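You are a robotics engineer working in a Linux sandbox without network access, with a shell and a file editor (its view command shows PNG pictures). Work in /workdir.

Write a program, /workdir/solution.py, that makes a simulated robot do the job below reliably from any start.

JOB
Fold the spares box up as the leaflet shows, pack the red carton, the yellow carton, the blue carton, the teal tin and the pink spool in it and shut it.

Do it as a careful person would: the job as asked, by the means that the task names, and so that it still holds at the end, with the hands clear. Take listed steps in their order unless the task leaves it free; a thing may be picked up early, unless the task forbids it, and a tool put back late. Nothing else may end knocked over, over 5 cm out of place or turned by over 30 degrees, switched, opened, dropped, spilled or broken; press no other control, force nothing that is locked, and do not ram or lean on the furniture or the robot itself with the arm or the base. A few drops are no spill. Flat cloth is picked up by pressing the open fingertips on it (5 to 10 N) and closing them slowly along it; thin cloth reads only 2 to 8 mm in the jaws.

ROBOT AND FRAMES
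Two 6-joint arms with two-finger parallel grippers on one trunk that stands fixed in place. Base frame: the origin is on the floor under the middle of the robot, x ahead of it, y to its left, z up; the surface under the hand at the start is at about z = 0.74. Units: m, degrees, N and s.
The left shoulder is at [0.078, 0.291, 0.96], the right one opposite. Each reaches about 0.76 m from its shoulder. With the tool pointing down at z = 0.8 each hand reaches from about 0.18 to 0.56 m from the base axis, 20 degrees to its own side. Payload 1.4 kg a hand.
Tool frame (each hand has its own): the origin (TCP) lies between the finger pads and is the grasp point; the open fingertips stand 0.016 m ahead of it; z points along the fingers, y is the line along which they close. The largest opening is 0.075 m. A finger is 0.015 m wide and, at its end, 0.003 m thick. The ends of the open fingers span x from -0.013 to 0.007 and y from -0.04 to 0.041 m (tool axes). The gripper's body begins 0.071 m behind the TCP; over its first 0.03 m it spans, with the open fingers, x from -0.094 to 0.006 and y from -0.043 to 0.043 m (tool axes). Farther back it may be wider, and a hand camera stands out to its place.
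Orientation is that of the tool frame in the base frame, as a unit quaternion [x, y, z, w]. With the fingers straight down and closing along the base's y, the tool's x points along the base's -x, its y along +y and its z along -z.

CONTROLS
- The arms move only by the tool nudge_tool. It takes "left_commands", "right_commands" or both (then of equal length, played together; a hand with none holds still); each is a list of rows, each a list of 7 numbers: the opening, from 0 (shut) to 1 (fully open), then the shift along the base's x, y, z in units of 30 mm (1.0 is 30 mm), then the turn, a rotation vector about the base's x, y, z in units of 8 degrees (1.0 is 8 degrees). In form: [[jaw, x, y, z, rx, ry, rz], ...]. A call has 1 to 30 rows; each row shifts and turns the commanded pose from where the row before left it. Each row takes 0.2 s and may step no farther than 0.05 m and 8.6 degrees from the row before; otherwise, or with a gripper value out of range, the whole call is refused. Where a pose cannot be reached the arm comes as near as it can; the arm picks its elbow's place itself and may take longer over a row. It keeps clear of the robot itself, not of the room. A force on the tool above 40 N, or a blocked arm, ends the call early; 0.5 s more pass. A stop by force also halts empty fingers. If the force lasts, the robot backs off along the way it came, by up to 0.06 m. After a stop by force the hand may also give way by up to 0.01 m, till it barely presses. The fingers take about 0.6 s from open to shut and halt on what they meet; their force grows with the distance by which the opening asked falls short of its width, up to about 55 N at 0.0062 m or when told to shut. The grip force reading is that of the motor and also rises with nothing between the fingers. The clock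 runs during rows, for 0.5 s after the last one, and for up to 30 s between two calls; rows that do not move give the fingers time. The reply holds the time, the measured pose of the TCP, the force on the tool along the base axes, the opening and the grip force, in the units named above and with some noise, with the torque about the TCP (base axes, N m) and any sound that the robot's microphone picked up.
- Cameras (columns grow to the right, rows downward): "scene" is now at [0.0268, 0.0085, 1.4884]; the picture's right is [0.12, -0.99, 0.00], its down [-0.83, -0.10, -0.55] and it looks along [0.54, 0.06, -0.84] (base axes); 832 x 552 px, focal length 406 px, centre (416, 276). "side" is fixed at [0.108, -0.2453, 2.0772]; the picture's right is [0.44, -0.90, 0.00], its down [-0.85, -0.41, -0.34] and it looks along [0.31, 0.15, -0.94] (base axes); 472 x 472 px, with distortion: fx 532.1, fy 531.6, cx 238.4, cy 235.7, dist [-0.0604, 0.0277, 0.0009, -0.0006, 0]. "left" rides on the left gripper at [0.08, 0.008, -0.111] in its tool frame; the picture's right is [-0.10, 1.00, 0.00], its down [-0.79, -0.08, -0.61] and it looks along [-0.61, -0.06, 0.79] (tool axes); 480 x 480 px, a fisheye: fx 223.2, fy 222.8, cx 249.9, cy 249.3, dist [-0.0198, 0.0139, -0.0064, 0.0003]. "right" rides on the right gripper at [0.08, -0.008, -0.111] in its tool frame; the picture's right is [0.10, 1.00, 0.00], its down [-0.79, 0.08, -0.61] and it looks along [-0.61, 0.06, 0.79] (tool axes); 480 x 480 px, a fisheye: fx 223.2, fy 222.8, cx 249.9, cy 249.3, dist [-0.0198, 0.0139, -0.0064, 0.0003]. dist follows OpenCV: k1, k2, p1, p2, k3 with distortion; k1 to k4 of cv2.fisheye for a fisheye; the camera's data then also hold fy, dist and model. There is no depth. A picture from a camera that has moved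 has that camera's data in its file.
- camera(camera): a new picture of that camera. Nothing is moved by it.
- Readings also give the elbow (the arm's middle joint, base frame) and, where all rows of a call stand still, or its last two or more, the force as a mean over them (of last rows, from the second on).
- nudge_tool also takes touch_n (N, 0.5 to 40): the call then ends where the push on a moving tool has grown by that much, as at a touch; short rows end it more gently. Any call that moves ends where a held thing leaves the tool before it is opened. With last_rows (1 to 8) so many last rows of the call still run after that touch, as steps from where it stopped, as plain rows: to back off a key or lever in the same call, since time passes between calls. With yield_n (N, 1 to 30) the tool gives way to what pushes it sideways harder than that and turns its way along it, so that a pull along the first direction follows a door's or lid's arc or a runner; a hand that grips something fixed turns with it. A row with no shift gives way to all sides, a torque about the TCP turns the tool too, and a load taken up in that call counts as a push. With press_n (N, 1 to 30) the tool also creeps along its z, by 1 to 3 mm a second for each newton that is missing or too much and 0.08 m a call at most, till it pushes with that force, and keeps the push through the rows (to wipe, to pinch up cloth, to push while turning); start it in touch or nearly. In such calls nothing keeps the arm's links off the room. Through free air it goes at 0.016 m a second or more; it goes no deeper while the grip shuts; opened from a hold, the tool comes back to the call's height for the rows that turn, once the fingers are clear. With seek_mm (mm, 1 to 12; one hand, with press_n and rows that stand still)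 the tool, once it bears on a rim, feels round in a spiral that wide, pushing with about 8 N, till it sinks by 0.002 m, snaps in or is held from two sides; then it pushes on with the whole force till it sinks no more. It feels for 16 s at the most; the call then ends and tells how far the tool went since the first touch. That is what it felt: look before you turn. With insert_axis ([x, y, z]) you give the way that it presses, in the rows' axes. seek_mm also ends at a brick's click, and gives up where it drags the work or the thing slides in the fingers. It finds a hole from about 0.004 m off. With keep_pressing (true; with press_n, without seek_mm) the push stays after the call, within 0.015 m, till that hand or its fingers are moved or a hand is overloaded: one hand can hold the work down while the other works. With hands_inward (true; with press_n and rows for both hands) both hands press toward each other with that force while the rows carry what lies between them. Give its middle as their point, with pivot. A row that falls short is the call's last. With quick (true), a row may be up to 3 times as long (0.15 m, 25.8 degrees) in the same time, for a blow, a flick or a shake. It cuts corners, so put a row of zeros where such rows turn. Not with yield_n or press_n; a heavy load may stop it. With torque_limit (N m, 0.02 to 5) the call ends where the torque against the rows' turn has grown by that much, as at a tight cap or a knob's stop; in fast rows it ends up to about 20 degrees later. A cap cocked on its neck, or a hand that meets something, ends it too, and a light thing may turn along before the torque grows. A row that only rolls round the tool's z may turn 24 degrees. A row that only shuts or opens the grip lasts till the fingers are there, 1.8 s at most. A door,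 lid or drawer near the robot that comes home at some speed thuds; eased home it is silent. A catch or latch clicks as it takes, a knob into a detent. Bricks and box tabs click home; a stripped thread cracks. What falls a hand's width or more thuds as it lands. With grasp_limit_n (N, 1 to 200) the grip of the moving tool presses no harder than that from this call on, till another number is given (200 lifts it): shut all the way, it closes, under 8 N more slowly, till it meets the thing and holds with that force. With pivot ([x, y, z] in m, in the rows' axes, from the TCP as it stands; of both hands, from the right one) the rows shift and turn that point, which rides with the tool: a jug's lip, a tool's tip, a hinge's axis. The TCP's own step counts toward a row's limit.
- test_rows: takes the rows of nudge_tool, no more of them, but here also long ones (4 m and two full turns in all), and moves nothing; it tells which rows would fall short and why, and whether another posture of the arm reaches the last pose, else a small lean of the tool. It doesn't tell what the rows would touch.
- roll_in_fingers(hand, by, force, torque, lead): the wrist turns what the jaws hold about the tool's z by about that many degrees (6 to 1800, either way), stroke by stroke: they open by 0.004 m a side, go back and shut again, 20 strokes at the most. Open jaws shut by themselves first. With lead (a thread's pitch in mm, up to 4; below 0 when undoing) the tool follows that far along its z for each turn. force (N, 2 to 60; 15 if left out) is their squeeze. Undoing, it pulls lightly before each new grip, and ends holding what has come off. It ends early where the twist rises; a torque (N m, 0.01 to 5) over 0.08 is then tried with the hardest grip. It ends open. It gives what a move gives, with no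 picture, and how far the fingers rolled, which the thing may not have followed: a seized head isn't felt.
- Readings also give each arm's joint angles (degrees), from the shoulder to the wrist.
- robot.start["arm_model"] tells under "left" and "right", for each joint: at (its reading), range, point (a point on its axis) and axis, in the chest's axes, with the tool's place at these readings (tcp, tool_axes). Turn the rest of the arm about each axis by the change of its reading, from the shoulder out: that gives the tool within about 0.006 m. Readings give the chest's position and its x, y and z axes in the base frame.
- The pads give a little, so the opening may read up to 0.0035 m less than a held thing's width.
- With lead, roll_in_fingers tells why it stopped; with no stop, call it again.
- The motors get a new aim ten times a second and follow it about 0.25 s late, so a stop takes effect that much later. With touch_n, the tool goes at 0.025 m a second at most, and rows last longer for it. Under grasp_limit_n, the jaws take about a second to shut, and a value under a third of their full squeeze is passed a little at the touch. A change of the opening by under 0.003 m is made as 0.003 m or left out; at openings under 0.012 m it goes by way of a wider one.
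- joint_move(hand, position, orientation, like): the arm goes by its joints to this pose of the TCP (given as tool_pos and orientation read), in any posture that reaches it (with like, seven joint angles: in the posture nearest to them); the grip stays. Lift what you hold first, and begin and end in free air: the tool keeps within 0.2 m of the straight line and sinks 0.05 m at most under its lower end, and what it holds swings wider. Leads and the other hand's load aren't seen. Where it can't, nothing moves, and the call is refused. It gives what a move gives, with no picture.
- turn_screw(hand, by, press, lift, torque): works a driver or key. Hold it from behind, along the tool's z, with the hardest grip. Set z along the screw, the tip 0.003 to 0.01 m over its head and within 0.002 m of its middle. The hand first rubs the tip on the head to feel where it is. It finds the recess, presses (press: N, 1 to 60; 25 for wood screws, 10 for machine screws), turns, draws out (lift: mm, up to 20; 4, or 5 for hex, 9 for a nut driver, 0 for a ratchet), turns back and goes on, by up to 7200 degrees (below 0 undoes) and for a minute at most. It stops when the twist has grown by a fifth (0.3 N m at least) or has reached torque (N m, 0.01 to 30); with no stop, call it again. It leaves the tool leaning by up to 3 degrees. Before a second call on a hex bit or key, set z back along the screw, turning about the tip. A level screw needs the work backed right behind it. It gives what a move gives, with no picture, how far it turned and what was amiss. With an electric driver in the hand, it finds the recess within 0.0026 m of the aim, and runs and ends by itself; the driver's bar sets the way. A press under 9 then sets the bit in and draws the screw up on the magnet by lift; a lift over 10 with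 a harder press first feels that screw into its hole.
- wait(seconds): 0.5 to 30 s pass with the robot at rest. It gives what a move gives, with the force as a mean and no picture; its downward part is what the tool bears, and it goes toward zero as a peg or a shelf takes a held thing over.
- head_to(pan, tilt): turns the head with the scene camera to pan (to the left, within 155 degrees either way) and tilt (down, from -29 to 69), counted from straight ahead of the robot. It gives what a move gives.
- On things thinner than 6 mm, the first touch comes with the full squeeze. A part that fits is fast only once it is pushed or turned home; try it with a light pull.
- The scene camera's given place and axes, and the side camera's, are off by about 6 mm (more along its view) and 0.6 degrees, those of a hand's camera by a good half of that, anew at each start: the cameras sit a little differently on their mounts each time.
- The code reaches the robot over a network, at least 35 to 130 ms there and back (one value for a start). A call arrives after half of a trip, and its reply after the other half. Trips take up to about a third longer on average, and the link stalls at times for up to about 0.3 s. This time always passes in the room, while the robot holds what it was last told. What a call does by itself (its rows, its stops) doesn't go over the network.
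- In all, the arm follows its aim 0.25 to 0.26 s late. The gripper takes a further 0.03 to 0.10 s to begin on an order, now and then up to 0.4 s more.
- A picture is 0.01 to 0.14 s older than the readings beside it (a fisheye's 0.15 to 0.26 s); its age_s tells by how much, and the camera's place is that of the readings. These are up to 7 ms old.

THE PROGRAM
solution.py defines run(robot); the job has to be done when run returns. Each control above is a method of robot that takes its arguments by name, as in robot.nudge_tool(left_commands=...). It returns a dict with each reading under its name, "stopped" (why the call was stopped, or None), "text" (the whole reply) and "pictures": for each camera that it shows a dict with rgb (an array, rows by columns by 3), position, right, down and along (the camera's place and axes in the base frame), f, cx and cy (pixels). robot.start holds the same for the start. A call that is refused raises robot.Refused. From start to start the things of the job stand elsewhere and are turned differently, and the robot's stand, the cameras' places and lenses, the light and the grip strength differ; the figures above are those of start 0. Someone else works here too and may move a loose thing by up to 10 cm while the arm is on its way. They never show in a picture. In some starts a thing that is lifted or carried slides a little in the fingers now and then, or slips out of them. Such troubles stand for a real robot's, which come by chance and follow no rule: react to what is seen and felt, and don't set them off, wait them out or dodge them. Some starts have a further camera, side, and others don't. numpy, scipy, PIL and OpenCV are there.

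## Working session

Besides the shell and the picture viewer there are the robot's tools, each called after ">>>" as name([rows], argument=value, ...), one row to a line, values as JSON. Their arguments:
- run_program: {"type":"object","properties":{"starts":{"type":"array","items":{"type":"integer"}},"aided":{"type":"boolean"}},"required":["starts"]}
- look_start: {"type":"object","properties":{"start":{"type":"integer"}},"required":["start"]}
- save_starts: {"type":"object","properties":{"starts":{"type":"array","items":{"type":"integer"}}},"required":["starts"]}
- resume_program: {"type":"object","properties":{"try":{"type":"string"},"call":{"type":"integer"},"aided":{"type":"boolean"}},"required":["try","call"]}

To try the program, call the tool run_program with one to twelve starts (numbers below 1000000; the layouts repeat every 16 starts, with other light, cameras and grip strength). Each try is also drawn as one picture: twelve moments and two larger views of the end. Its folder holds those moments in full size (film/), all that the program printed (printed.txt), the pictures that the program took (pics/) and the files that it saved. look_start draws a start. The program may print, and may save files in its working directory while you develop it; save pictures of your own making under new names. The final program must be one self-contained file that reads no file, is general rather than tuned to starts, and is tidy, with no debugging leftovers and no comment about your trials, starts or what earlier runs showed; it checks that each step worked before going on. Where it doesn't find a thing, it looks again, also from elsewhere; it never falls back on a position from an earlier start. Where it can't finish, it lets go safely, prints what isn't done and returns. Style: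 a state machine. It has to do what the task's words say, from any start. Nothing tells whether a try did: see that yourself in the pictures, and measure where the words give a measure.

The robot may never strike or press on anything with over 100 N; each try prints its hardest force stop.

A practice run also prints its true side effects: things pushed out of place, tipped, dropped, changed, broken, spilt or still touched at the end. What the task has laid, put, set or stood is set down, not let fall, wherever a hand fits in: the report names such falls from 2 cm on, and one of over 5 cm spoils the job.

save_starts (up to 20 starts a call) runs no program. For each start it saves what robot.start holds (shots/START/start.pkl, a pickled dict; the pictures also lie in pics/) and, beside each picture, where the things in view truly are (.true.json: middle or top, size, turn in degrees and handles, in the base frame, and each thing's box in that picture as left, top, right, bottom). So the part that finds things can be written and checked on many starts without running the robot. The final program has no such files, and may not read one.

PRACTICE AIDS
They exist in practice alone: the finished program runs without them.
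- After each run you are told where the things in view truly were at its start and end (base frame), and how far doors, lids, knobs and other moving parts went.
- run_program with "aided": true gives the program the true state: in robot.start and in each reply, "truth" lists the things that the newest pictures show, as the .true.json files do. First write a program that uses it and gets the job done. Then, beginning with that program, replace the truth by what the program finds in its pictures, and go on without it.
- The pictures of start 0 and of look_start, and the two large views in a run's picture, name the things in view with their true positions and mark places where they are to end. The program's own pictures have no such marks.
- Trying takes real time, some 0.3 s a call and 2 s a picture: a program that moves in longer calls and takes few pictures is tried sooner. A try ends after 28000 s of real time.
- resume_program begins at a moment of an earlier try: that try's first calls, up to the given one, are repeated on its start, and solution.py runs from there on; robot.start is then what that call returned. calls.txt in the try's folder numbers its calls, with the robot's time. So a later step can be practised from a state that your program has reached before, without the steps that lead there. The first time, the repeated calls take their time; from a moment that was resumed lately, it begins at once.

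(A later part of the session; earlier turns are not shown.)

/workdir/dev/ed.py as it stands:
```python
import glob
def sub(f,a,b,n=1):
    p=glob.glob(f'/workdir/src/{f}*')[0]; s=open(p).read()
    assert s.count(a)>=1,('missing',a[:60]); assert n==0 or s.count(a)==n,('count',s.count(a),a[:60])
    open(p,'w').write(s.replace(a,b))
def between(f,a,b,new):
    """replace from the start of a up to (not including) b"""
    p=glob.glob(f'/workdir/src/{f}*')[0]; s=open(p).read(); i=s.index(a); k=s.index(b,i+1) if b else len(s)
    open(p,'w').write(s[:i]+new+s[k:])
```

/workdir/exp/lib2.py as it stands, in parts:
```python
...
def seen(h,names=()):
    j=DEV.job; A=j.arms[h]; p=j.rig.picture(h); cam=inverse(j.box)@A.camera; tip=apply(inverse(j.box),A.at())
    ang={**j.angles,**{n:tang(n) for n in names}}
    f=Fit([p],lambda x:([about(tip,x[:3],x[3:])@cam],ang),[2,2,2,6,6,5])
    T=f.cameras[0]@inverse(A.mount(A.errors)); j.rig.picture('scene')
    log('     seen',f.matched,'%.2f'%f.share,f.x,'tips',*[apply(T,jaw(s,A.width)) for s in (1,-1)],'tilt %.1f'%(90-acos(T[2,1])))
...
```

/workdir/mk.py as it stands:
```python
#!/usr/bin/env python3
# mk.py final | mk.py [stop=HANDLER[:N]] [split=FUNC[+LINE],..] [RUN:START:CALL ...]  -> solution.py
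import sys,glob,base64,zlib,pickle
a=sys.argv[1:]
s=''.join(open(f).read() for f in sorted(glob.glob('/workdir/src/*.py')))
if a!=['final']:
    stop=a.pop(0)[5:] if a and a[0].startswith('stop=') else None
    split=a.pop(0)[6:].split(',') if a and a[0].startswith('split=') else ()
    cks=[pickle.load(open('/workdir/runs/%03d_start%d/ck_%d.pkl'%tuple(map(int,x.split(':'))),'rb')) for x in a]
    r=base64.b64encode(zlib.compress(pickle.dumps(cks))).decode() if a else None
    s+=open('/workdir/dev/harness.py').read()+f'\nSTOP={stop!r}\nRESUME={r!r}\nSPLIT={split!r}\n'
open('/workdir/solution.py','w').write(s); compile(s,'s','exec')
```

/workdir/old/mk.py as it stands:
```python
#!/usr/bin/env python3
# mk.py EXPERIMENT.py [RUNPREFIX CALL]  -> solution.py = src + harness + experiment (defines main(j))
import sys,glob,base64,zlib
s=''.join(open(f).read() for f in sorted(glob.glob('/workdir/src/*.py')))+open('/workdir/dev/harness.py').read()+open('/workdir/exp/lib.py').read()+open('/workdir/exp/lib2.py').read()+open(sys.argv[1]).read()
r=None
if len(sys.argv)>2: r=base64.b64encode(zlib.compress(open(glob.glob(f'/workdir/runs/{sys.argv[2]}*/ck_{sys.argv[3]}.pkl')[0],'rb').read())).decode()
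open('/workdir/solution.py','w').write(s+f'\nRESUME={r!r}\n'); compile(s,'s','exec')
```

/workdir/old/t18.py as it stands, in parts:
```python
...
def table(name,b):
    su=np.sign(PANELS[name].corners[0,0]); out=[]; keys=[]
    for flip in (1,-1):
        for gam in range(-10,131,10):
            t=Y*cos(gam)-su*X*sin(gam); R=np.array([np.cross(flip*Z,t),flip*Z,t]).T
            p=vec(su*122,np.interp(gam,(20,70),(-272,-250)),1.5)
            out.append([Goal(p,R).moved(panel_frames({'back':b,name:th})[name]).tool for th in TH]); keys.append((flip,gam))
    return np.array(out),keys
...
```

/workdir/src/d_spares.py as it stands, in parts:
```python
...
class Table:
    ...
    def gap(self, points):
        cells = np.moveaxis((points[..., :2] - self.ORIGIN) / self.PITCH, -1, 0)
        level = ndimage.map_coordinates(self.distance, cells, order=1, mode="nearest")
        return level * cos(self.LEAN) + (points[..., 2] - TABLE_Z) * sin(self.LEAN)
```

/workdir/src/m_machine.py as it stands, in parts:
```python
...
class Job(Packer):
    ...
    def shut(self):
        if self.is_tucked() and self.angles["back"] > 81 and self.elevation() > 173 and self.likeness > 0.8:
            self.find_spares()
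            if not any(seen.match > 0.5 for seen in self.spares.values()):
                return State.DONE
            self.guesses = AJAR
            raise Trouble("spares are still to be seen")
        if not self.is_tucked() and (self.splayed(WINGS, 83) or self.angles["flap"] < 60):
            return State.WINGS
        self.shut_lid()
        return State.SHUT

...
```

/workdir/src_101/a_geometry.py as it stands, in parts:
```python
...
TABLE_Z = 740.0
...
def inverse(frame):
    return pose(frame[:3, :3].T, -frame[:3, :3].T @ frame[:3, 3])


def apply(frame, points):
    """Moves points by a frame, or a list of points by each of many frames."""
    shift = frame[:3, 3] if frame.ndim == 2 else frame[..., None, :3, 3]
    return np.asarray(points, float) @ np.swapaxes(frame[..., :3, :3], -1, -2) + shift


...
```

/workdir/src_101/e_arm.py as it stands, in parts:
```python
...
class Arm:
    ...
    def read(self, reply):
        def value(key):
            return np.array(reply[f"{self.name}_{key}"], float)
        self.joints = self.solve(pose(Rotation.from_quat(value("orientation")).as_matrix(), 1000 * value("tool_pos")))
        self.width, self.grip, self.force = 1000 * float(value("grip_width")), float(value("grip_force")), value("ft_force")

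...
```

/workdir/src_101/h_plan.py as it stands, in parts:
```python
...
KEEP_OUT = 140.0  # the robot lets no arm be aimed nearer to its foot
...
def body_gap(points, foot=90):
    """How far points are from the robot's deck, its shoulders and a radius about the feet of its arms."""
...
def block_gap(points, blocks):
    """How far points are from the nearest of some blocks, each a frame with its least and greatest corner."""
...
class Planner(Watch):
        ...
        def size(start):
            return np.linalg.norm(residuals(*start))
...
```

```bash
cd /workdir; cat src/i_moves*; cat src/h_plan*
```

```text
# ---------------------------------------------------------------- moves that many steps share

SIGNS = ((1,), (-1,))
WORK_SPOT = vec(410, -160)  # where both hands reach the box best


def face_grip(point, heading, flip, opening=0):
    """A grip on a flat panel's two faces, with the fingers pointing along heading."""
    return Goal(point, np.array([np.cross(flip * Z, heading), flip * Z, heading]).T, opening)


def presser(u, v, yaw, lean, force):
    """Open fingers that press the card on the table."""
    return Goal((u, v, CARD), upright(yaw, -lean * vec(cos(yaw), sin(yaw))), 60, force=force)


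class Hands(Planner):
    """Moves of the hands, with goals in the box frame."""

    def __init__(self, robot):
        super().__init__(robot)
        self.guesses = [{}]

    def here(self, hand):
        return self.arms[hand].goal.moved(inverse(self.box))

    def off(self, hand, goal):
        """How far a hand is read to be from a goal."""
        return apply(inverse(self.box), self.arms[hand].at(goal.anchor)) - goal.place

    def go(self, hand, *goals, speed=40, rest=0, **options):
        self.rig.move({hand: [goal.moved(self.box) for goal in goals]}, speed, rest, **options)

    def go_both(self, left, right, speed, rest=0):
        self.rig.move({"left": [left.moved(self.box)], "right": [right.moved(self.box)]}, speed, rest)

    def fly(self, hand, goal):
        self.rig.move({hand: self.route(hand, goal.moved(self.box))}, 160, rest=1, free=True, grasp_limit_n=FULL_GRIP)

    def rise(self, hand):
        start = self.here(hand).slack()
        clear = self.above(hand, start)
        if clear.place[2] > start.place[2]:
            with suppress(Shortfall):
                self.go(hand, start, clear, speed=90)

    def headroom(self, hand):
        return self.leeway(hand, self.above(hand, self.here(hand)))

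    def travel(self, hand, goal):
        """Takes a hand to just over a goal, and returns that place."""
        self.rise(hand)
        self.fly(hand, self.above(hand, goal))
        return self.here(hand)

    def eased(self, hand):
        """The goal that keeps a hand where it is, without any push."""
        arm = self.arms[hand]
        return Goal(arm.at(), arm.tool[:3, :3], arm.goal.opening).moved(inverse(self.box))

    def withdraw(self, hand):
        """Opens a hand and draws it back along its fingers."""
        arm, eased = self.arms[hand], self.eased(hand)
        opened = eased.but(opening=min(arm.width + 14, OPEN))
        way = [goal for goal in map(opened.back, (12, 24, 36)) if room(arm.posture(goal.moved(self.box))) > 2]
        self.go(hand, eased, opened, rest=2)
        if way and self.leeway(hand, opened) < 0:
            self.go(hand, *way)

    def is_parked(self, hand):
        return np.linalg.norm(self.arms[hand].at() - PARKED[hand].place) < 50

    def park(self, *hands):
        for hand in sorted(hands, key=self.headroom, reverse=True):
            if not self.is_parked(hand):
                self.rise(hand)
                self.fly(hand, PARKED[hand].moved(inverse(self.box)))

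    def look_out(self, u, v):
        """Takes the left hand to where its camera has a view from over a place."""
        def make(yaw, lean, *place):
            return {"left": [Goal(place, stance(yaw, lean), OPEN)]}
        goal, = make(*self.choose(make, [(-45, 40), (20, 15), (u, 30), (v, 30), (130, 10)]).values)["left"]
        self.travel("left", goal)

    def confirm(self, hand, *names):
        """A last look from near by before a hand closes in."""
        before, held = self.box, not self.is_parked(other(hand))
        self.look([self.view(hand)], [{name: self.angles[name] for name in names}], 2.5 if held else 5, held)
        if self.moved_by(before) > 20:
            raise Trouble("the box has been moved")

    def moved_by(self, before):
        return np.linalg.norm(apply(self.box - before, RIMS[0]), axis=1).max()

    def expect(self, outcome, *mishaps):
        """Notes how some creases may stand after the next move: as meant, anywhere short of that, or as after a mishap."""
        count = 2 + int(max(abs(angle - self.angles[name]) for name, angle in outcome.items()) / 22)
        self.guesses = [{name: angle + share * (self.angles[name] - angle) for name, angle in outcome.items()}
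                        for share in np.linspace(0, 1, count)] + [{**outcome, **mishap} for mishap in mishaps]

    def review(self, *hands, slack=5):
        """Takes both hands away and sees what a move has done; a hand that is named has a look on its way."""
        views = []
        for hand in hands:
            self.rise(hand)
            if self.headroom(other(hand)) > -10:
                with suppress(Cramped, Shortfall):
                    self.park(other(hand))
            views.append(self.view(hand))
        self.park(*HANDS)
        self.look(views, self.guesses, slack)
        self.guesses = [{}]

    def settle(self, hand, goal):
        """Brings a hand in free air right to a goal; returns the shift that this took."""
        shift = np.zeros(3)
        for _ in range(3):
            self.go(hand, goal.but(shift), speed=70, rest=1)
            miss = self.off(hand, goal)
            if np.linalg.norm(miss) < 1.5:
                break
            shift -= 0.8 * miss
        return shift

    def trace(self, hand, goals):
        """Leads a hand through goals, each time making up for what it missed the last one by; returns that shift."""
        shift = np.zeros(3)
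        for goal in goals:
            self.go(hand, goal.but(shift), speed=35)
            shift = np.clip(shift - 0.6 * self.off(hand, goal), -20, 20)
        return shift

    def sink(self, hand, goal):
        """Takes a hand down to a goal, pushing the harder the more it is held back."""
        depth = 0
        for _ in range(3):
            self.go(hand, goal.but(-Z * depth), speed=35, rest=1)
            if self.off(hand, goal)[2] < 3:
                break
            depth = min(depth + 1.5 * self.off(hand, goal)[2], 20)

    def feel_table(self, hand, goal):
        """Lowers a hand on to a goal on the table; returns how high it then reads."""
        for depth in (3, 7, 11):
            self.go(hand, goal.slack(-Z * depth), speed=30, rest=1)
            if self.off(hand, goal)[2] + depth > 2.8:
                break
        return self.off(hand, goal)[2]

    def hold_down(self, hand, goal):
        self.travel(hand, goal)
        self.confirm(hand)
        self.go(hand, goal.slack(Z * 8), speed=80)
        self.go(hand, goal.slack(-Z * 1.5), goal, speed=30)

    def wall_grip(self, wall, flip, along, lean):
        panel = PANELS[wall]
        point = panel.hinge + 20 * panel.outward + along * np.abs(panel.axis) + Z * 3.5 * (wall == "front")
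        grip = face_grip(point, -panel.outward, flip, 40)
        return grip.but(axes=grip.axes @ turn(-Y * lean)).moved(panel_frames({wall: 90})[wall])

    def take_wall(self, hand, grip):
        over = self.travel(hand, grip)
        self.confirm(hand)
        self.go(hand, over, grip, speed=60)
        self.close_on_card(hand, grip)

    def close_on_card(self, hand, grip):
        self.go(hand, grip.but(opening=0), rest=4, grasp_limit_n=40)
        if self.arms[hand].width > 12:
            self.go(hand, grip.but(opening=0), rest=4)
        if not self.holds_card(hand):
            raise Trouble(f"the {hand} hand hasn't closed on the card")

    def holds_card(self, hand):
        return 0.8 < self.arms[hand].width < 12

    def end_fold(self, hand):
        """Card that is still in the jaws after a fold has come along, which leaves only the likeliest outcomes."""
        if self.holds_card(hand):
            self.guesses = self.guesses[:2]
        self.leave_card(hand)

    def leave_card(self, hand, distance=36):
        opened = self.here(hand).slack(opening=24)
        self.go(hand, opened, rest=2, grasp_limit_n=FULL_GRIP)
        self.go(hand, opened.back(distance), speed=50, rest=1)

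    def leave_wall(self, hand):
        self.go(hand, self.here(hand).slack(opening=36), rest=2, grasp_limit_n=FULL_GRIP)
        self.rise(hand)

    def walls(self):
        """The walls by which the box can be held."""
        return [wall for wall in ("near side", "far side", "front") if self.angles[wall] > 78]

    def carry(self, target):
        """Slides and turns the box by one of its walls."""
        hand, *values = self.choose(
            lambda hand, *values: {hand: [self.wall_grip(*values)]}, [(0, 32), (8, 15)],
            product(HANDS, self.walls(), (1, -1)), also_at=[target]).values
        self.take_wall(hand, self.wall_grip(*values))
        grip = self.here(hand).but(force=-Z)
        try:
            self.rig.move({hand: [grip.moved(box) for box in slide(self.box, target, 4)]}, 60, rest=1)
        finally:
            moved = self.arms[hand].tool @ inverse(grip.tool)
            self.box = pose(turn(Z * bearing(moved[:3, 0])), (*moved[:2, 3], TABLE_Z))
        self.leave_wall(hand)
        return hand

    def drag(self, target):
        """Slides the flat blank under pressing fingers."""
        shift = apply(inverse(self.box), target[:3, 3])
        press = presser(*self.choose(lambda *values: {"right": [presser(*values, -14 * Z)]},
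                                     [(0, 25), (-30, 25), (0, 60), (0, 15)], also_at=[target]).values, -14 * Z)
        self.hold_down("right", press)
        self.go("right", press.but(1.15 * shift, force=press.force + 5.6 * unit(shift)), speed=60, rest=2)
        self.box = target
        return "right"

    def arrange(self, make, values, options=((),), moving=(), tolerance=10):
        """Plans a step, and first moves the box if the hands can then do it better. Returns the plan's values."""
        options = list(options)
        plan = self.choose(make, values, options, moving)
        for gain in (3, 6, 12):
            if plan.cost < gain:
                break
            (x, y), yaw = (self.box[:2, 3] + WORK_SPOT) / 2, bearing(self.box[:3, 0])
            better = self.choose(make, values, options, moving, [(x, 80), (y, 80), (yaw / 2, 30) if self.walls() else (yaw, 0.01)])
            if better.cost > 0.85 * plan.cost - gain or better.fault > tolerance:
                break
            self.review(self.carry(better.box) if self.walls() else self.drag(better.box), slack=14)
            if self.packed:
                self.find_spares()
            plan = self.choose(make, values, options, moving, hint=better)
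        if plan.fault > tolerance:
            raise Cramped("the hands find no room for the next step")
        return plan.values

    def viewpoints(self, hand, count, seed):
        """Well spread poses from which a hand's camera sees the flat blank."""
        arm, random, found = self.arms[hand], np.random.default_rng(seed), []
        for _ in range(1500):
            v = random.uniform(-40, 190) if hand == "left" else random.uniform(-300, 110)
            place = apply(self.box, (random.uniform(-90, 80), v, random.uniform(55, 110)))
            yaw = bearing(place - arm.base) + random.uniform(-50, 50)
            goal = Goal(place, stance(yaw, random.uniform(0, 42), random.uniform(-75, 75)), OPEN)
            if self.leeway(hand, goal.moved(inverse(self.box))) > 20:
                found.append((arm.posture(goal), goal.moved(inverse(self.box))))
            if len(found) == 60:
                break
        chosen = found[:1]
        while len(chosen) < min(count, len(found)):
            chosen.append(max(found, key=lambda a: min(np.linalg.norm((a[0] - b[0]) * [2, 1, 1, 1, 2, 0.7]) for b in chosen)))
        return [goal for _, goal in sorted(chosen, key=lambda a: a[0][5])]

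    def calibrate(self, hand, seed):
        """Finds an arm's errors from its camera's views of the flat blank; tells whether the views agree."""
        arm, views, pictures = self.arms[hand], [], []
        for goal in self.viewpoints(hand, 12, seed):
            if self.leeway(hand, goal) < 0:
                continue
            self.rig.move({hand: self.route(hand, goal.moved(self.box))}, 160, rest=2, free=True)
            pictures.append(self.rig.picture(hand))
            camera, tip = inverse(self.box) @ arm.camera, apply(inverse(self.box), arm.at())
            fit = Fit(pictures[-1:], lambda x: ([about(tip, x[:3], x[3:]) @ camera], {}), [3, 3, 3, 12, 12, 8],
                      passes=((55, 1.0), (25, 0.4), (6, 0), (4, 0)))
            if fit.share > 0.53 and fit.matched > 35:
                views.append((arm.joints, self.box @ fit.cameras[0]))
                if len(views) == 2:
                    arm.calibrate(views, find_fingers(pictures, arm.nominal_mount))
        misfit = arm.calibrate(views, find_fingers(pictures, arm.nominal_mount)) if views else np.inf
        self.park(hand)
        return len(views) >= 8 and misfit < 2.5


# ---------------------------------------------------------------- choosing postures and routes

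DECK_EDGE, DECK_TOP, SHOULDER_RADIUS, SHOULDER_TOP = 169.0, 875.0, 62.0, 1050.0
KEEP_OUT = 140.0  # the robot lets no arm be aimed nearer to its foot
RIMS = [np.vstack([np.linspace(a, b, 1 + int(np.linalg.norm(b - a) / 40), endpoint=False)
                   for a, b in zip(panel.outline, np.roll(panel.outline, -1, axis=0))]) for panel in PANELS.values()]


def excess(value):
    return np.maximum(value, 0)


def body_gap(points, foot=90):
    """How far points are from the robot's deck, its shoulders and a radius about the feet of its arms."""
    x, y, z = np.moveaxis(points, -1, 0)
    radius = np.hypot(x - 60, np.abs(y) - 300)
    out = np.array([np.minimum(np.maximum(x - DECK_EDGE, np.abs(y) - 436), radius - foot), radius - SHOULDER_RADIUS])
    up = np.array([z - DECK_TOP, z - SHOULDER_TOP])
    return (np.hypot(excess(out), excess(up)) - np.sqrt(excess(-out) * excess(-up))).min(0)


def block_gap(points, blocks):
    """How far points are from the nearest of some blocks, each a frame with its least and greatest corner."""
    gap = np.full(points.shape[:-1], 999.0)
    for frame, least, greatest in blocks:
        local = apply(inverse(frame), points)
        out = np.maximum(least - local, local - greatest)
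        gap = np.minimum(gap, np.sqrt((excess(out) ** 2).sum(-1)) + np.minimum(out.max(-1), 0))
    return gap


def arm_gap(left, right):
    return (np.linalg.norm(left[:, :, None] - right[:, None], axis=-1) - RADII - RADII[:, None]).min((1, 2))


def descend(residuals, x):
    """Damped Gauss-Newton steps toward the least sum of squares."""
    misfit = residuals(x)
    for _ in range(25):
        slopes = np.array([(residuals(x + step) - misfit) / 0.01 for step in 0.01 * np.eye(len(x))])
        tries = [x] + [x - share * np.linalg.solve(slopes @ slopes.T + damping * np.eye(len(x)), slopes @ misfit)
                       for damping, share in ((0.1, 1), (1, 0.5), (10, 1), (10, 0.25), (200, 1), (200, 0.1), (4000, 1))]
        before = misfit @ misfit
        x, misfit = min(((each, residuals(each)) for each in tries), key=lambda pair: pair[1] @ pair[1])
        if misfit @ misfit > 0.99 * before - 0.03:
            break
    return x


class Plan:
    def __init__(self, values, box, cost, fault):
        self.values, self.box, self.cost, self.fault = values, box, cost, fault


class Planner(Watch):
    """Chooses how the hands stand for a step, where the box should lie for it, and ways through the air."""

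    def __init__(self, robot):
        super().__init__(robot)
        self.packed = []

    def raised_panels(self, moving=()):
        frames = panel_frames(self.angles)
        return [(frames[name], vec(*panel.corners.min(0), 0), vec(*panel.corners.max(0), CARD)) for name, panel in PANELS.items()
                if name not in family(moving) and apply(frames[name], panel.outline)[:, 2].max() > 12]

    def spare_blocks(self, but):
        return [(seen.frame, -vec(*seen.size[:2] / 2, 99), seen.size * (0.5, 0.5, 1))
                for name, seen in self.spares.items() if name not in but]

    def hand_faults(self, paths, box, panels, spares):
        """By how much the hands' goals come too near the joints' limits, the robot, the table and what is on it."""
        faults, balls, caution = {}, [], 7 * min(self.rig.shortfalls, 4)
        for hand in filter(paths.get, HANDS):
            arm, goals = self.arms[hand], [goal.moved(box) for goal in paths[hand]]
            joints, aims = arm.postures(goals)
            openings = [goal.opening for goal in goals]
            true, aimed = arm.balls(joints, openings, arm.errors), arm.balls(aims, openings, 0 * arm.errors)
            balls.append((true, aimed))
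            over = arm.joints_for(goals[0].but(Z * excess(TABLE_Z + 75 - goals[0].place[2])).tool)
            gap = np.min([block_gap(apply(inverse(box), true), panels), block_gap(true, spares), self.table.gap(true)], axis=0) - RADII
            faults.update({
                (hand, "over"): excess([6 - room(over)]),
                (hand, "joints"): excess(9 + caution / 5 - np.minimum(room(joints), room(aims) + 4)),
                (hand, "nod"): 1.5 * excess(joints[:, 3] + arm.errors[3] + 6 - NOD_STOP),
                (hand, "give"): 0.1 * excess(np.linalg.norm(aimed[:, -1] - true[:, -1], axis=1) - 0.8 * FARTHEST_AIM),
                (hand, "body"): 0.5 * excess(np.maximum(12 - body_gap(true), 15 + caution - body_gap(aimed, KEEP_OUT)) + RADII).max(1),
                (hand, "table"): 0.5 * excess(TABLE_Z + 18 - (true[..., 2] - RADII)[:, :-10].min(1)),
                (hand, "things"): 0.5 * excess(np.maximum(14 - gap[:, :-10].min(1), 5 - gap[:, -10:].min(1)))})
        for kind, (left, right) in enumerate(zip(*balls)) if len(balls) == 2 else ():
            faults["arms", kind] = 0.25 * excess(32 + caution - arm_gap(left, right))
        faults["edge"] = 0.5 * excess(self.table.edge + 18 - apply(box, paths.get("on table", [(0, 0, 0)]))[:, 0])
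        return faults

    def box_faults(self, way, rim, rising, margin):
        """By how much the box, at the end of a way or on it, comes too near the robot, the table's ends and other things."""
        points, (x, y, _) = apply(way, rim), apply(way[-1], [(0, 60, 0), (0, -90, 0), (0, 0, 0)]).T
        gaps = vec(x.min() - self.table.edge - 78, self.table.left - 90 - y.max(), y[2] - self.table.right)
        around = np.min([np.where(rising, body_gap(points), 99), self.table.gap(points),
                         block_gap(points, self.spare_blocks(self.packed)) - 12], axis=0).min(1)
        return 0.8 * excess(np.r_[margin - gaps, margin - around[-1], -around[:-1]])

    def choose(self, make, values, options=((),), moving=(), freedom=(), also_at=(), hint=None):
        """The best plan for make(*option, *values), which gives the hands' goals in the box frame.

        Each value is given as (usual, leeway), and so are the box's x, y and yaw in freedom if it may be moved.
        The search begins at the hint, an earlier plan, if there is one.
        """
        home, count = self.box, len(values)
        usual, leeway = np.array([*values, *freedom], float).T
        panels, frames = self.raised_panels(moving), panel_frames(self.angles)
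        spares = self.spare_blocks([*moving, *self.packed] if freedom or also_at else moving)
        rim = np.vstack([apply(frames[name], points) for name, points in zip(NAMES, RIMS)])
        rising = (rim[:, 2] > 12) | np.repeat([name in family(moving) for name in NAMES], [len(points) for points in RIMS])

        def residuals(x, option):
            chosen = usual + leeway * x
            self.box = slid(pose(position=Z * TABLE_Z), *chosen[count:]) if freedom else home
            paths = make(*option, *chosen[:count])
            faults = [fault for box in (self.box, *also_at) for fault in self.hand_faults(paths, box, panels, spares).values()]
            if not also_at:
                faults.append(self.box_faults(slide(home, self.box, 4 if freedom else 1), rim, rising, 10 * bool(freedom)))
            return np.concatenate([x, x ** 3 / 4, [paths.get("toll", 0)], *faults])

        def size(start):
            return np.linalg.norm(residuals(*start))
        random, plans = np.random.default_rng(0), []
        spread = np.r_[np.full(count, 0.6), np.full(len(freedom), 0.9)]
        draws = [0 * spread, *random.normal(0, spread, (70 if freedom else 12, len(spread)))]
        ranked = sorted((sorted(((x, option) for x in draws), key=size) for option in options), key=lambda starts: size(starts[0]))
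        starts = [starts[rank] for rank in range(8) for starts in ranked[:6]][:16 if freedom else 8]
        if hint:
            starts.insert(0, ((hint.values[-count:] - usual) / leeway, hint.values[:-count]))
        for x, option in starts:
            x = descend(lambda x: residuals(x, option), x)
            misfit = residuals(x, option)
            plans.append(Plan((*option, *(usual + leeway * x)[:count]), self.box, misfit @ misfit / 2, misfit[2 * len(x) + 1:].max()))
            if min(plan.cost for plan in plans) < 0.6 * len(plans):
                break
        self.box = home
        return min(plans, key=lambda plan: plan.cost)

    def margins(self, hand, joints, opening):
        """By how much postures of an arm are clear enough for a flight, in each of several respects."""
        arm, mate, openings = self.arms[hand], self.arms[other(hand)], np.full(len(joints), opening)
        true, aimed, panels = arm.balls(joints, openings, arm.errors), arm.balls(joints, openings, 0 * arm.errors), self.raised_panels()
        gaps = [body_gap(aimed, KEEP_OUT) - 15, self.table.gap(true) - 14,
                block_gap(apply(inverse(self.box), true), panels) - 14, true[..., 2] - TABLE_Z - (66 if panels else 40)]
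        apart = np.minimum(arm_gap(true, mate.balls(mate.joints[None], [mate.width], mate.errors)),
                           arm_gap(aimed, mate.balls(mate.aim[None], [mate.width], 0 * mate.errors)))
        return np.array([*(gaps - RADII).min(-1), 3 * (room(joints) - 3), 2 * (apart - 30)])

    def leeway(self, hand, goal):
        """By how much a hand at a goal in the box frame is clear enough for a flight."""
        return self.margins(hand, self.arms[hand].posture(goal.moved(self.box))[None], goal.opening).min()

    def above(self, hand, goal):
        """The lowest place straight over a goal from which the hand can fly."""
        goals = [goal.slack(Z * lift) for lift in range(0, 130, 6)]
        joints = self.arms[hand].postures([each.moved(self.box) for each in goals])[0]
        return goals[(np.minimum(self.margins(hand, joints, goal.opening).min(0), 5) - np.arange(len(goals))).argmax()]

    def route(self, hand, goal):
        """Goals in the base frame by way of which an arm's joints get clear to a goal."""
        arm, random = self.arms[hand], np.random.default_rng(self.rig.shortfalls)
        straight, opening = np.linspace(arm.aim, arm.posture(goal), 4), max(goal.opening, arm.width)
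        ends = np.minimum(self.margins(hand, straight[[0, -1]], opening) - 3, 0)
        needed = ends @ [np.interp(np.arange(36), (2, 14), (1, 0)), np.interp(np.arange(36), (21, 33), (0, 1))]
        best, shortfall = straight, np.full(36, np.inf)
        for attempt in range(250):
            way = best + random.normal(0, random.uniform(2, 18), (4, 6)) * vec(0, 1, 1, 0)[:, None] * (attempt > 0)
            joints = np.vstack([np.linspace(a, b, 12) for a, b in zip(way, way[1:])])
            short = excess(needed - self.margins(hand, joints, opening)).max(0)
            if short @ short < shortfall @ shortfall:
                best, shortfall = way, short
            if shortfall.max() < 2:
                break
        if shortfall.max() > 16:
            raise Cramped(f"no free way for the {hand} hand")
        tools = arm.true_tool(best[1:3], arm.errors)
        return [Goal(apply(tool, TIP), tool[:3, :3], goal.opening) for tool in tools] + [goal]
```

```bash
cd /workdir; cat src/d_spares*; cat src/g_watch*; cat dev/spev.py
```

```text
# ---------------------------------------------------------------- the spares and the table

class Spare:
    """A thing to be packed: its size, its hue as against the wood's, its slot on the box's floor, and whether a face is white."""

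    def __init__(self, size, hue, slot, pale=False):
        self.size, self.hue, self.slot, self.pale = vec(*size), vec(*hue), vec(*slot, CARD), pale
        self.round = size[0] == size[1]

    def corners(self, size):
        """Corners in its own frame, whose origin is the middle of its foot and whose x runs along it."""
        around = np.arange(0, 360, 15) if self.round else np.arange(45, 360, 90)
        ring = np.c_[cos(around), sin(around)] / cos(around[0])
        points = np.array([(x, y, z) if size[2] == self.size[2] else (x, z, y) for x, y in ring for z in (-1, 1)])
        return (points + Z) * size / 2


SPARES = {
    "red carton": Spare((66, 44, 22), (0.2, 0.75), (0, 33)),
    "yellow carton": Spare((52, 40, 22), (0.62, 0.02), (-59, 33)),
    "blue carton": Spare((62, 42, 22), (-1.2, -0.6), (60, 33)),
    "teal tin": Spare((42, 42, 22), (-0.69, -0.82), (-42, -42)),
    "pink spool": Spare((54, 54, 16), (-0.38, 0.2), (36, -42), pale=True),
}
GREY = vec(-0.45, -0.22)


class Sighting:
    """Where a spare lies, its size as it lies, and how well it matched the picture (0 to 1)."""

    def __init__(self, frame, size, match=1.0):
        self.frame, self.size, self.match = frame, size, match
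        self.round = size[0] == size[1]

    def way_to(self, other):
        """The shift along and across the spare, and the turn, that lead to another sighting."""
        motion = inverse(self.frame) @ other.frame
        return vec(*motion[:2, 3], wrap(bearing(motion[:3, 0]), 180))

    def agrees(self, other, tolerance):
        return other is not None and other.size[2] == self.size[2] and np.abs(self.way_to(other)).max() < tolerance


def wood_tones(tones):
    warm = tones[:, 1] + tones[:, 2]
    return np.median(tones[warm > np.percentile(warm, 88) - 0.25], axis=0)


def find_spare(name, picture, camera, around, radius, table, others):
    """Matches a spare's outline and label to the largest patch of its colour near a place; None if nothing matches."""
    spare, eye = SPARES[name], camera[:3, 3]
    length, width, height = spare.size
    level, origin = TABLE_Z + height, np.asarray(around)[:2] - radius
    tones, known = top_view(picture, camera, level, origin, [radius] * 2, 2)
    if known.mean() < 0.2:
        return None
    wood = wood_tones(tones[known])
    hues = wood[1:] + [spare.hue, 0 * GREY, GREY, *(each.hue for each in SPARES.values())]

    def cover(points, corner, count=151, pitch=1):
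        rays = points - eye
        outline = ((eye + rays * (level - eye[2]) / np.minimum(rays[:, 2:], -1))[:, :2] - corner) / pitch
        return cv2.fillConvexPoly(np.zeros((count, count), np.float32), cv2.convexHull(np.int32(16 * outline[:, ::-1])), 1, shift=4)

    def kinds(view, corner, pitch):
        """0 for the spare's colour, 1 for wood, 2 for white that may be its own, 3 for all else."""
        kind = np.minimum(np.linalg.norm(view[..., None, 1:] - hues, axis=-1).argmin(-1), 3)
        if spare.pale:
            for each in set(others) - {name}:
                points = apply(others[each].frame, SPARES[each].corners(others[each].size + (4, 4, 0)))
                kind[cover(points, corner, len(kind), pitch) > 0] = 3
            patches = ndimage.label((kind == 2) & (view[..., 0] > wood[0]))[0]
            kind[(kind == 2) & (np.bincount(patches.ravel())[patches] * pitch ** 2 > 1.3 * length * width)] = 3
        return kind
    places, kind = origin + 2 * np.dstack(np.indices(known.shape)), kinds(tones, origin, 2)
    own, white = (ndimage.gaussian_filter(1.0 * (known & table.holds(places) & (kind == k)), 9, mode="constant") for k in (0, 2))
    density = own + spare.pale * np.minimum(white / 2, 8 * own)
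    if density.max() < 0.1:
        return None
    centre = places[np.unravel_index(density.argmax(), density.shape)]
    kind = kinds(top_view(picture, camera, level, centre - 100, (201, 201), 1)[0], centre - 100, 1)
    body, label = (np.float32(worth)[kind] for worth in ((1, -0.4, 0.7 * spare.pale, 0), (0.3, -0.3, 0.8, 0.4)))
    found = []
    for size in [spare.size, vec(length, height, width)] + [vec(width, height, length)] * (not spare.round):
        for yaw in [0] if size[0] == size[1] else range(0, 180, 3):
            frame, lying = pose(turn(Z * yaw), (*centre, TABLE_Z)), size[2] == height
            whole = cover(apply(frame, spare.corners(size)), centre - 75)
            band = cover(apply(frame, spare.corners(size * (1, 0.4, 1))[1::2]), centre - 75) * np.float32(lying and not spare.round)
            score = cv2.matchTemplate(body, whole - band, cv2.TM_CCORR) + cv2.matchTemplate(label, band, cv2.TM_CCORR)
            frame[:2, 3] += np.array(np.unravel_index(cv2.GaussianBlur(score, (0, 0), 1.5).argmax(), score.shape)) - 25
            found.append((score.max() * (1 if lying else 0.85), Sighting(frame, size, score.max() / whole.sum())))
    best = max(found, key=lambda pair: pair[0])[1]
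    return best if best.match > 0.2 else None


class Table:
    """The part of the table that the box may use, and how far each place is from the leaflet, which leans back."""
    ORIGIN, PITCH, SIZE, LEAN = vec(40, -800), 4.0, (236, 340), 25

    def __init__(self, picture, camera, box):
        tones, known = top_view(picture, camera, TABLE_Z, self.ORIGIN, self.SIZE, self.PITCH)
        places = self.ORIGIN + self.PITCH * np.dstack(np.indices(self.SIZE))
        ahead, aside = np.moveaxis(places - box[:2, 3], -1, 0)
        warm = cv2.GaussianBlur(tones[..., 1] + tones[..., 2], (0, 0), 1)
        strange = warm < wood_tones(tones[known & (np.abs(ahead) < 180) & (np.abs(aside) < 350)])[1:].sum() + 0.55 * GREY.sum()
        strange = ndimage.binary_opening(strange & known, np.ones((3, 3)))
        self.edge = np.median(np.where(strange & (ahead < 0), places[..., 0], self.ORIGIN[0]).max(0)[np.abs(aside[0]) < 150])
        off_table = (strange[np.abs(ahead[:, 0]) < 150].mean(0) > 0.7) & (aside[0] > 250)
        self.right, self.left = box[1, 3] - 170, places[0, off_table, 1].min(initial=places[0, -1, 1])
        labels, _ = ndimage.label(strange & (ahead > 120) & (np.abs(aside) < 340))
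        standing = (labels > 0) & (np.bincount(labels.ravel())[labels] * self.PITCH ** 2 > 12000)
        standing[-1] = True
        self.distance = self.PITCH * (ndimage.distance_transform_edt(~standing) - ndimage.distance_transform_edt(standing))
        self.distance = ndimage.gaussian_filter(self.distance, 1.5)

    def holds(self, places):
        return (places[..., 0] > self.edge) & (places[..., 1] < self.left)

    def gap(self, points):
        cells = np.moveaxis((points[..., :2] - self.ORIGIN) / self.PITCH, -1, 0)
        level = ndimage.map_coordinates(self.distance, cells, order=1, mode="nearest")
        return level * cos(self.LEAN) + (points[..., 2] - TABLE_Z) * sin(self.LEAN)


# ---------------------------------------------------------------- keeping track of the box

PARKED = {"left": Goal((290, 450, 930), stance(30, 15), OPEN), "right": Goal((230, -570, 950), stance(-55, 20), OPEN)}
STOPS = {"front": 90.5, "back": 90.5}  # the sides let these walls go no farther


def family(names):
    """Some panels with all that hang on them."""
    result = set(names)
    for name, panel in PANELS.items():
        if panel.parent in result:
            result.add(name)
    return result


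def merit(fit):
    return fit.merit


def slid(box, u, v, yaw):
    return box @ pose(turn(Z * yaw), (u, v, 0))


def slide(start, end, count):
    """Evenly spaced poses of the box on its way over the table, the last of them the end."""
    motion = inverse(start) @ end
    return np.array([slid(start, *motion[:2, 3] * share, bearing(motion[:3, 0]) * share) for share in np.arange(1, count + 1) / count])


class Watch:
    """What is known of the box and the spares, and the looks that keep it true."""

    def __init__(self, robot):
        self.rig = Rig(robot)
        self.arms = self.rig.arms
        self.box = self.table = None
        self.angles = dict.fromkeys(NAMES[1:], 0.0)
        self.rigid = ()  # the creases that can no longer move
        self.spares = {}
        self.head_error = np.eye(4)
        self.likeness = 0  # the share of the box's edges that the last look found where they belong

    def view(self, camera):
        picture = self.rig.picture(camera)
        if camera in HANDS:
            return picture, self.arms[camera].camera
        place = picture.pose @ self.head_error
        for arm in self.arms.values():
            picture.hide(apply(inverse(place), arm.balls(arm.joints[None], [arm.width], arm.errors)[0]), RADII)
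        return picture, place

    def find_flat_box(self):
        """Finds the flat blank, and from its known size the error in the scene camera's pose."""
        for x, y in ((430, -150), (350, -350), (450, 150), (600, -150)):
            self.rig.face((x, y, TABLE_Z))
            picture = self.rig.picture("scene")
            box = find_blank(picture)
            fit = Fit([picture], lambda x: ([inverse(slid(box, *x[:3])) @ picture.pose @ pose(turn(x[3:6]), x[6:])], {}),
                      [8, 8, 1.5, 0.4, 0.4, 0.4, 3, 3, 6], passes=((30, 1.0), (12, 0.4), (5, 0), (4, 0)))
            if fit.share > 0.7 and fit.matched > 70:
                self.box, self.head_error = slid(box, *fit.x[:3]), pose(turn(fit.x[3:6]), fit.x[6:])
                self.table = Table(picture, picture.pose @ self.head_error, self.box)
                return
        raise Trouble("the flat box is nowhere to be seen")

    def sight(self, name, view, around, radius):
        return find_spare(name, *view, around, radius, self.table, self.spares)

    def find_spares(self):
        view, self.spares = self.view("scene"), {}
        for name in SPARES:
            seen = self.sight(name, view, apply(self.box, (0, 130, 0)), 420)
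            if seen:
                self.spares[name] = seen

    def fit(self, views, box, angles, slack, loose, **more):
        """Fits the box's place (within about slack) and the loose angles (within about their values) to some views."""
        def model(x):
            drift = x[-9:] if slack else np.zeros(9)
            cameras = [about(apply(camera, 140 * Z), drift[3:6], drift[6:]) @ camera if picture.fisheye else camera
                       for picture, camera in views]
            return ([inverse(slid(box, *drift[:3])) @ camera for camera in cameras],
                    {**angles, **{name: min(angles[name] + change, STOPS.get(name, 180)) for name, change in zip(loose, x)}})
        spread = list(loose.values()) + [slack, slack, slack / 3.5, 0.4, 0.4, 1, 1, 1, 1] * bool(slack)
        fit = Fit([picture for picture, _ in views], model, spread, **more)
        fit.box = slid(box, *fit.x[-9:-6]) if slack else box
        return fit

    def look(self, hand_views=(), guesses=({},), slack=5, held=False):
        """Measures the box's place and the creases named in the guesses, of which the first is the likeliest.

        A box that is held can't have gone far, and the arms may hide it.
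        """
        views = [self.view("scene"), *hand_views]
        angles, doubted = {**self.angles, **guesses[0]}, dict.fromkeys(guesses[0], 5)
        loose = {**{name: 2 for name, angle in angles.items() if abs(angle) > 3 and name not in self.rigid}, **doubted}
        fit = self.fit(views, self.box, angles, slack, loose)
        if fit.share < 0.8:
            fit = max(fit, *(self.fit(views, self.box, {**angles, **guess}, 1.5 * slack, loose) for guess in guesses), key=merit)
        if fit.share < 0.72 and not held:
            wide = max((self.fit(views[:1], slid(self.box, *offset), angles, 25, {})
                        for offset in product((0, -60, 60), (0, -60, 60), (0, -18, 18))), key=merit)
            wide = self.fit(views, wide.box, angles, 4, loose)
            fit = wide if wide.merit > fit.merit + 5 else fit
        if len(guesses) > 1:
            views = [(picture, fit.box @ camera) for (picture, _), camera in zip(views, fit.cameras)]
            rivals = [self.fit(views, fit.box, {**fit.angles, **guess}, max(slack - 5, 0), doubted, passes=((20, 1.0), (4, 0)))
                      for guess in guesses]
            best = max(rivals, key=lambda each: each.merit + (each is rivals[0]))
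            fit = self.fit(views, best.box, best.angles, 2, loose, passes=((8, 0.4), (4, 0)))
        self.likeness = fit.share
        if fit.share > 0.6 and fit.matched > 25:
            self.box = fit.box
            self.angles.update({name: fit.angles[name] for name in doubted})
        elif not held:
            raise Trouble("the box doesn't look as it should")


# spev.py tumble | RUNS... : spare finder against truth
import sys; A=sys.argv[1:]
exec(open('/workdir/dev/off.py').read())
def tab(d): return load(d,max(int(p.split('_')[-1][:-4]) for p in glob.glob(d+'/ck_*'))).table
def allof(p,c,box):
    S={}
    for n in SPARES:
        s=_find_spare(n,p,c,apply(box,(0,130,0)),420,TAB,S)
        if s: S[n]=s
    return S
def err(s,t,box): return (apply(inverse(box),s.frame[:3,3])-apply(inverse(tbox()),1000*np.array(t['centre'])))[:2]
def say(s,t,box): return 'None' if not s else '%s y%d h%d/%d %.2f d%.2f'%(I(err(s,t,box)),wrap(bearing(s.frame[:3,0]),180),s.size[2],2*(1000*t['centre'][2]-740),s.match,getattr(s,'density',0))
if A==['tumble']:
    for d in ('104_start67','104_start60','103_start74'):
        TAB=tab('/workdir/runs/'+d); print(TAB.edge,TAB.left)
        for k,h in enumerate(pickle.load(open(f'/workdir/runs/{d}/shots.pkl','rb'))[:15]):
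            p=pic('/workdir/runs/'+d,h['index']); DEV.T=T=h['T']
            if k%5==0: S=allof(p,h['camera'],h['box']); R=S
            else: R={n:_find_spare(n,p,h['camera'],*((1000*np.array(T[n]['centre']),110) if k%5>2 else (apply(h['box'],[(0,250,0),(-120,180,0)][k%5-1]),220)),TAB,S) for n in ('teal tin','pink spool')}
            print(d,k,h['cam'],*(' | '+n[5:]+' '+say(R.get(n),T[n],h['box']) for n in ('teal tin','pink spool') if k%5<3 or (k%5==3)==(n=='teal tin')))
    TAB=tab('/workdir/runs/101_start59'); d='/workdir/runs/102_start75/pics/'; box=pose(turn(Z*0),(400,-130,740))
    for f in ('716_scene','739_scene','736_left','741_left','743_left','745_left','751_left','764_scene','766_left','808_scene'):
        p=Picture({**json.load(open(d+f+'.json')),'rgb':cv2.imread(d+f+'.png')[...,::-1]})
        if 'scene' in f: S=allof(p,p.pose,box); s=S.get('pink spool')
        else: s=_find_spare('pink spool',p,p.pose,(400,0,740),220,TAB,S)
        print(f,s and (I(s.frame[:2,3]),I(s.size),'%.2f %.2f'%(s.match,getattr(s,'density',0))))
else:
  M={'pack':[],'shut':[]}; E=[]
  for run in A:
    for d in sorted(glob.glob(f'/workdir/runs/{int(run):03d}_*')):
        txt=open(d+'/log.txt').read(); st=[(int(a),b) for a,b in re.findall(r'^@ (\d+) (\w+)',txt,re.M)]
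        L=pickle.load(open(d+'/looks.pkl','rb')); ks=[i for i,l in enumerate(L) if (l['n'],'pack') in st]
        if not ks: continue
        TAB=tab(d); M.setdefault('margin',[]).append(min(min(TAB.left-1000*L[0]['T'][n]['centre'][1],1000*L[0]['T'][n]['centre'][0]-TAB.edge) for n in SPARES))
        for i in {ks[0],ks[-2],ks[-1],len(L)-1}:
            l=L[i]; DEV.T=l['T']; k,c=l['views'][0]; S=allof(pic(d,k),c,l['after'])
            if i not in ks:
                M['shut'].append(max([s.match for s in S.values()],default=0))
                if S: print(d[-11:],'end',{n:(I(s.frame[:2,3]),round(float(s.match),2)) for n,s in S.items()})
                continue
            for n in SPARES:
                s,t=S.get(n),l['T'][n]
                if s: M.setdefault(n,[]).append(getattr(s,'density',0))
                if s and SPARES[n].round: M['pack'].append(s.match); E.append(np.linalg.norm(err(s,t,l['after'])))
                if not s or np.linalg.norm(err(s,t,l['after']))>7 or s.size[2]>25: print(d[-11:],i,'last'*(i==ks[-1]),n,say(s,t,l['after']))
  print(len(E),'err',np.percentile(E,[50,90,100]),'match',np.percentile(M['pack'],[0,5,50])*100,'end',max(M['shut']),{n:'%.2f'%min(M[n]) for n in [*SPARES,'margin']})
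```

```bash
cd /workdir; python3 - <<'E'
exec(open('dev/ed.py').read())
sub('h_','''        gaps = [body_gap(aimed, KEEP_OUT) - 15, self.table.gap(true) - 14,
                block_gap(apply(inverse(self.box), true), panels) - 14, true[..., 2] - TABLE_Z - (66 if panels else 40)]''','''        lowest = max([66 if panels else 40] + [seen.size[2] + 18 for seen in self.spares.values()])
        gaps = [body_gap(aimed, KEEP_OUT) - 15, self.table.gap(true) - 14,
                block_gap(apply(inverse(self.box), true), panels) - 14, true[..., 2] - TABLE_Z - lowest]''')
E
./mk.py; time python3 dev/spev.py 101 99 2>&1 | tail -30
```

```text
099_start37 end {'pink spool': ('[389 -46]', 0.22)}
144 err [2.4 3.7 4.9] match [46.2 49.2 60.8] end 0.21912442 {'red carton': '0.00', 'yellow carton': '0.00', 'blue carton': '0.00', 'teal tin': '0.00', 'pink spool': '0.00', 'margin': '37.00'}
real	2m44.995s
user	2m40.290s
sys	0m5.169s
```

```bash
cd /workdir; sed -i 's/seen.match > 0.5 for seen/seen.match > 0.38 for seen/' src/m_machine.py; ./mk.py
```

```text
(no output)
```

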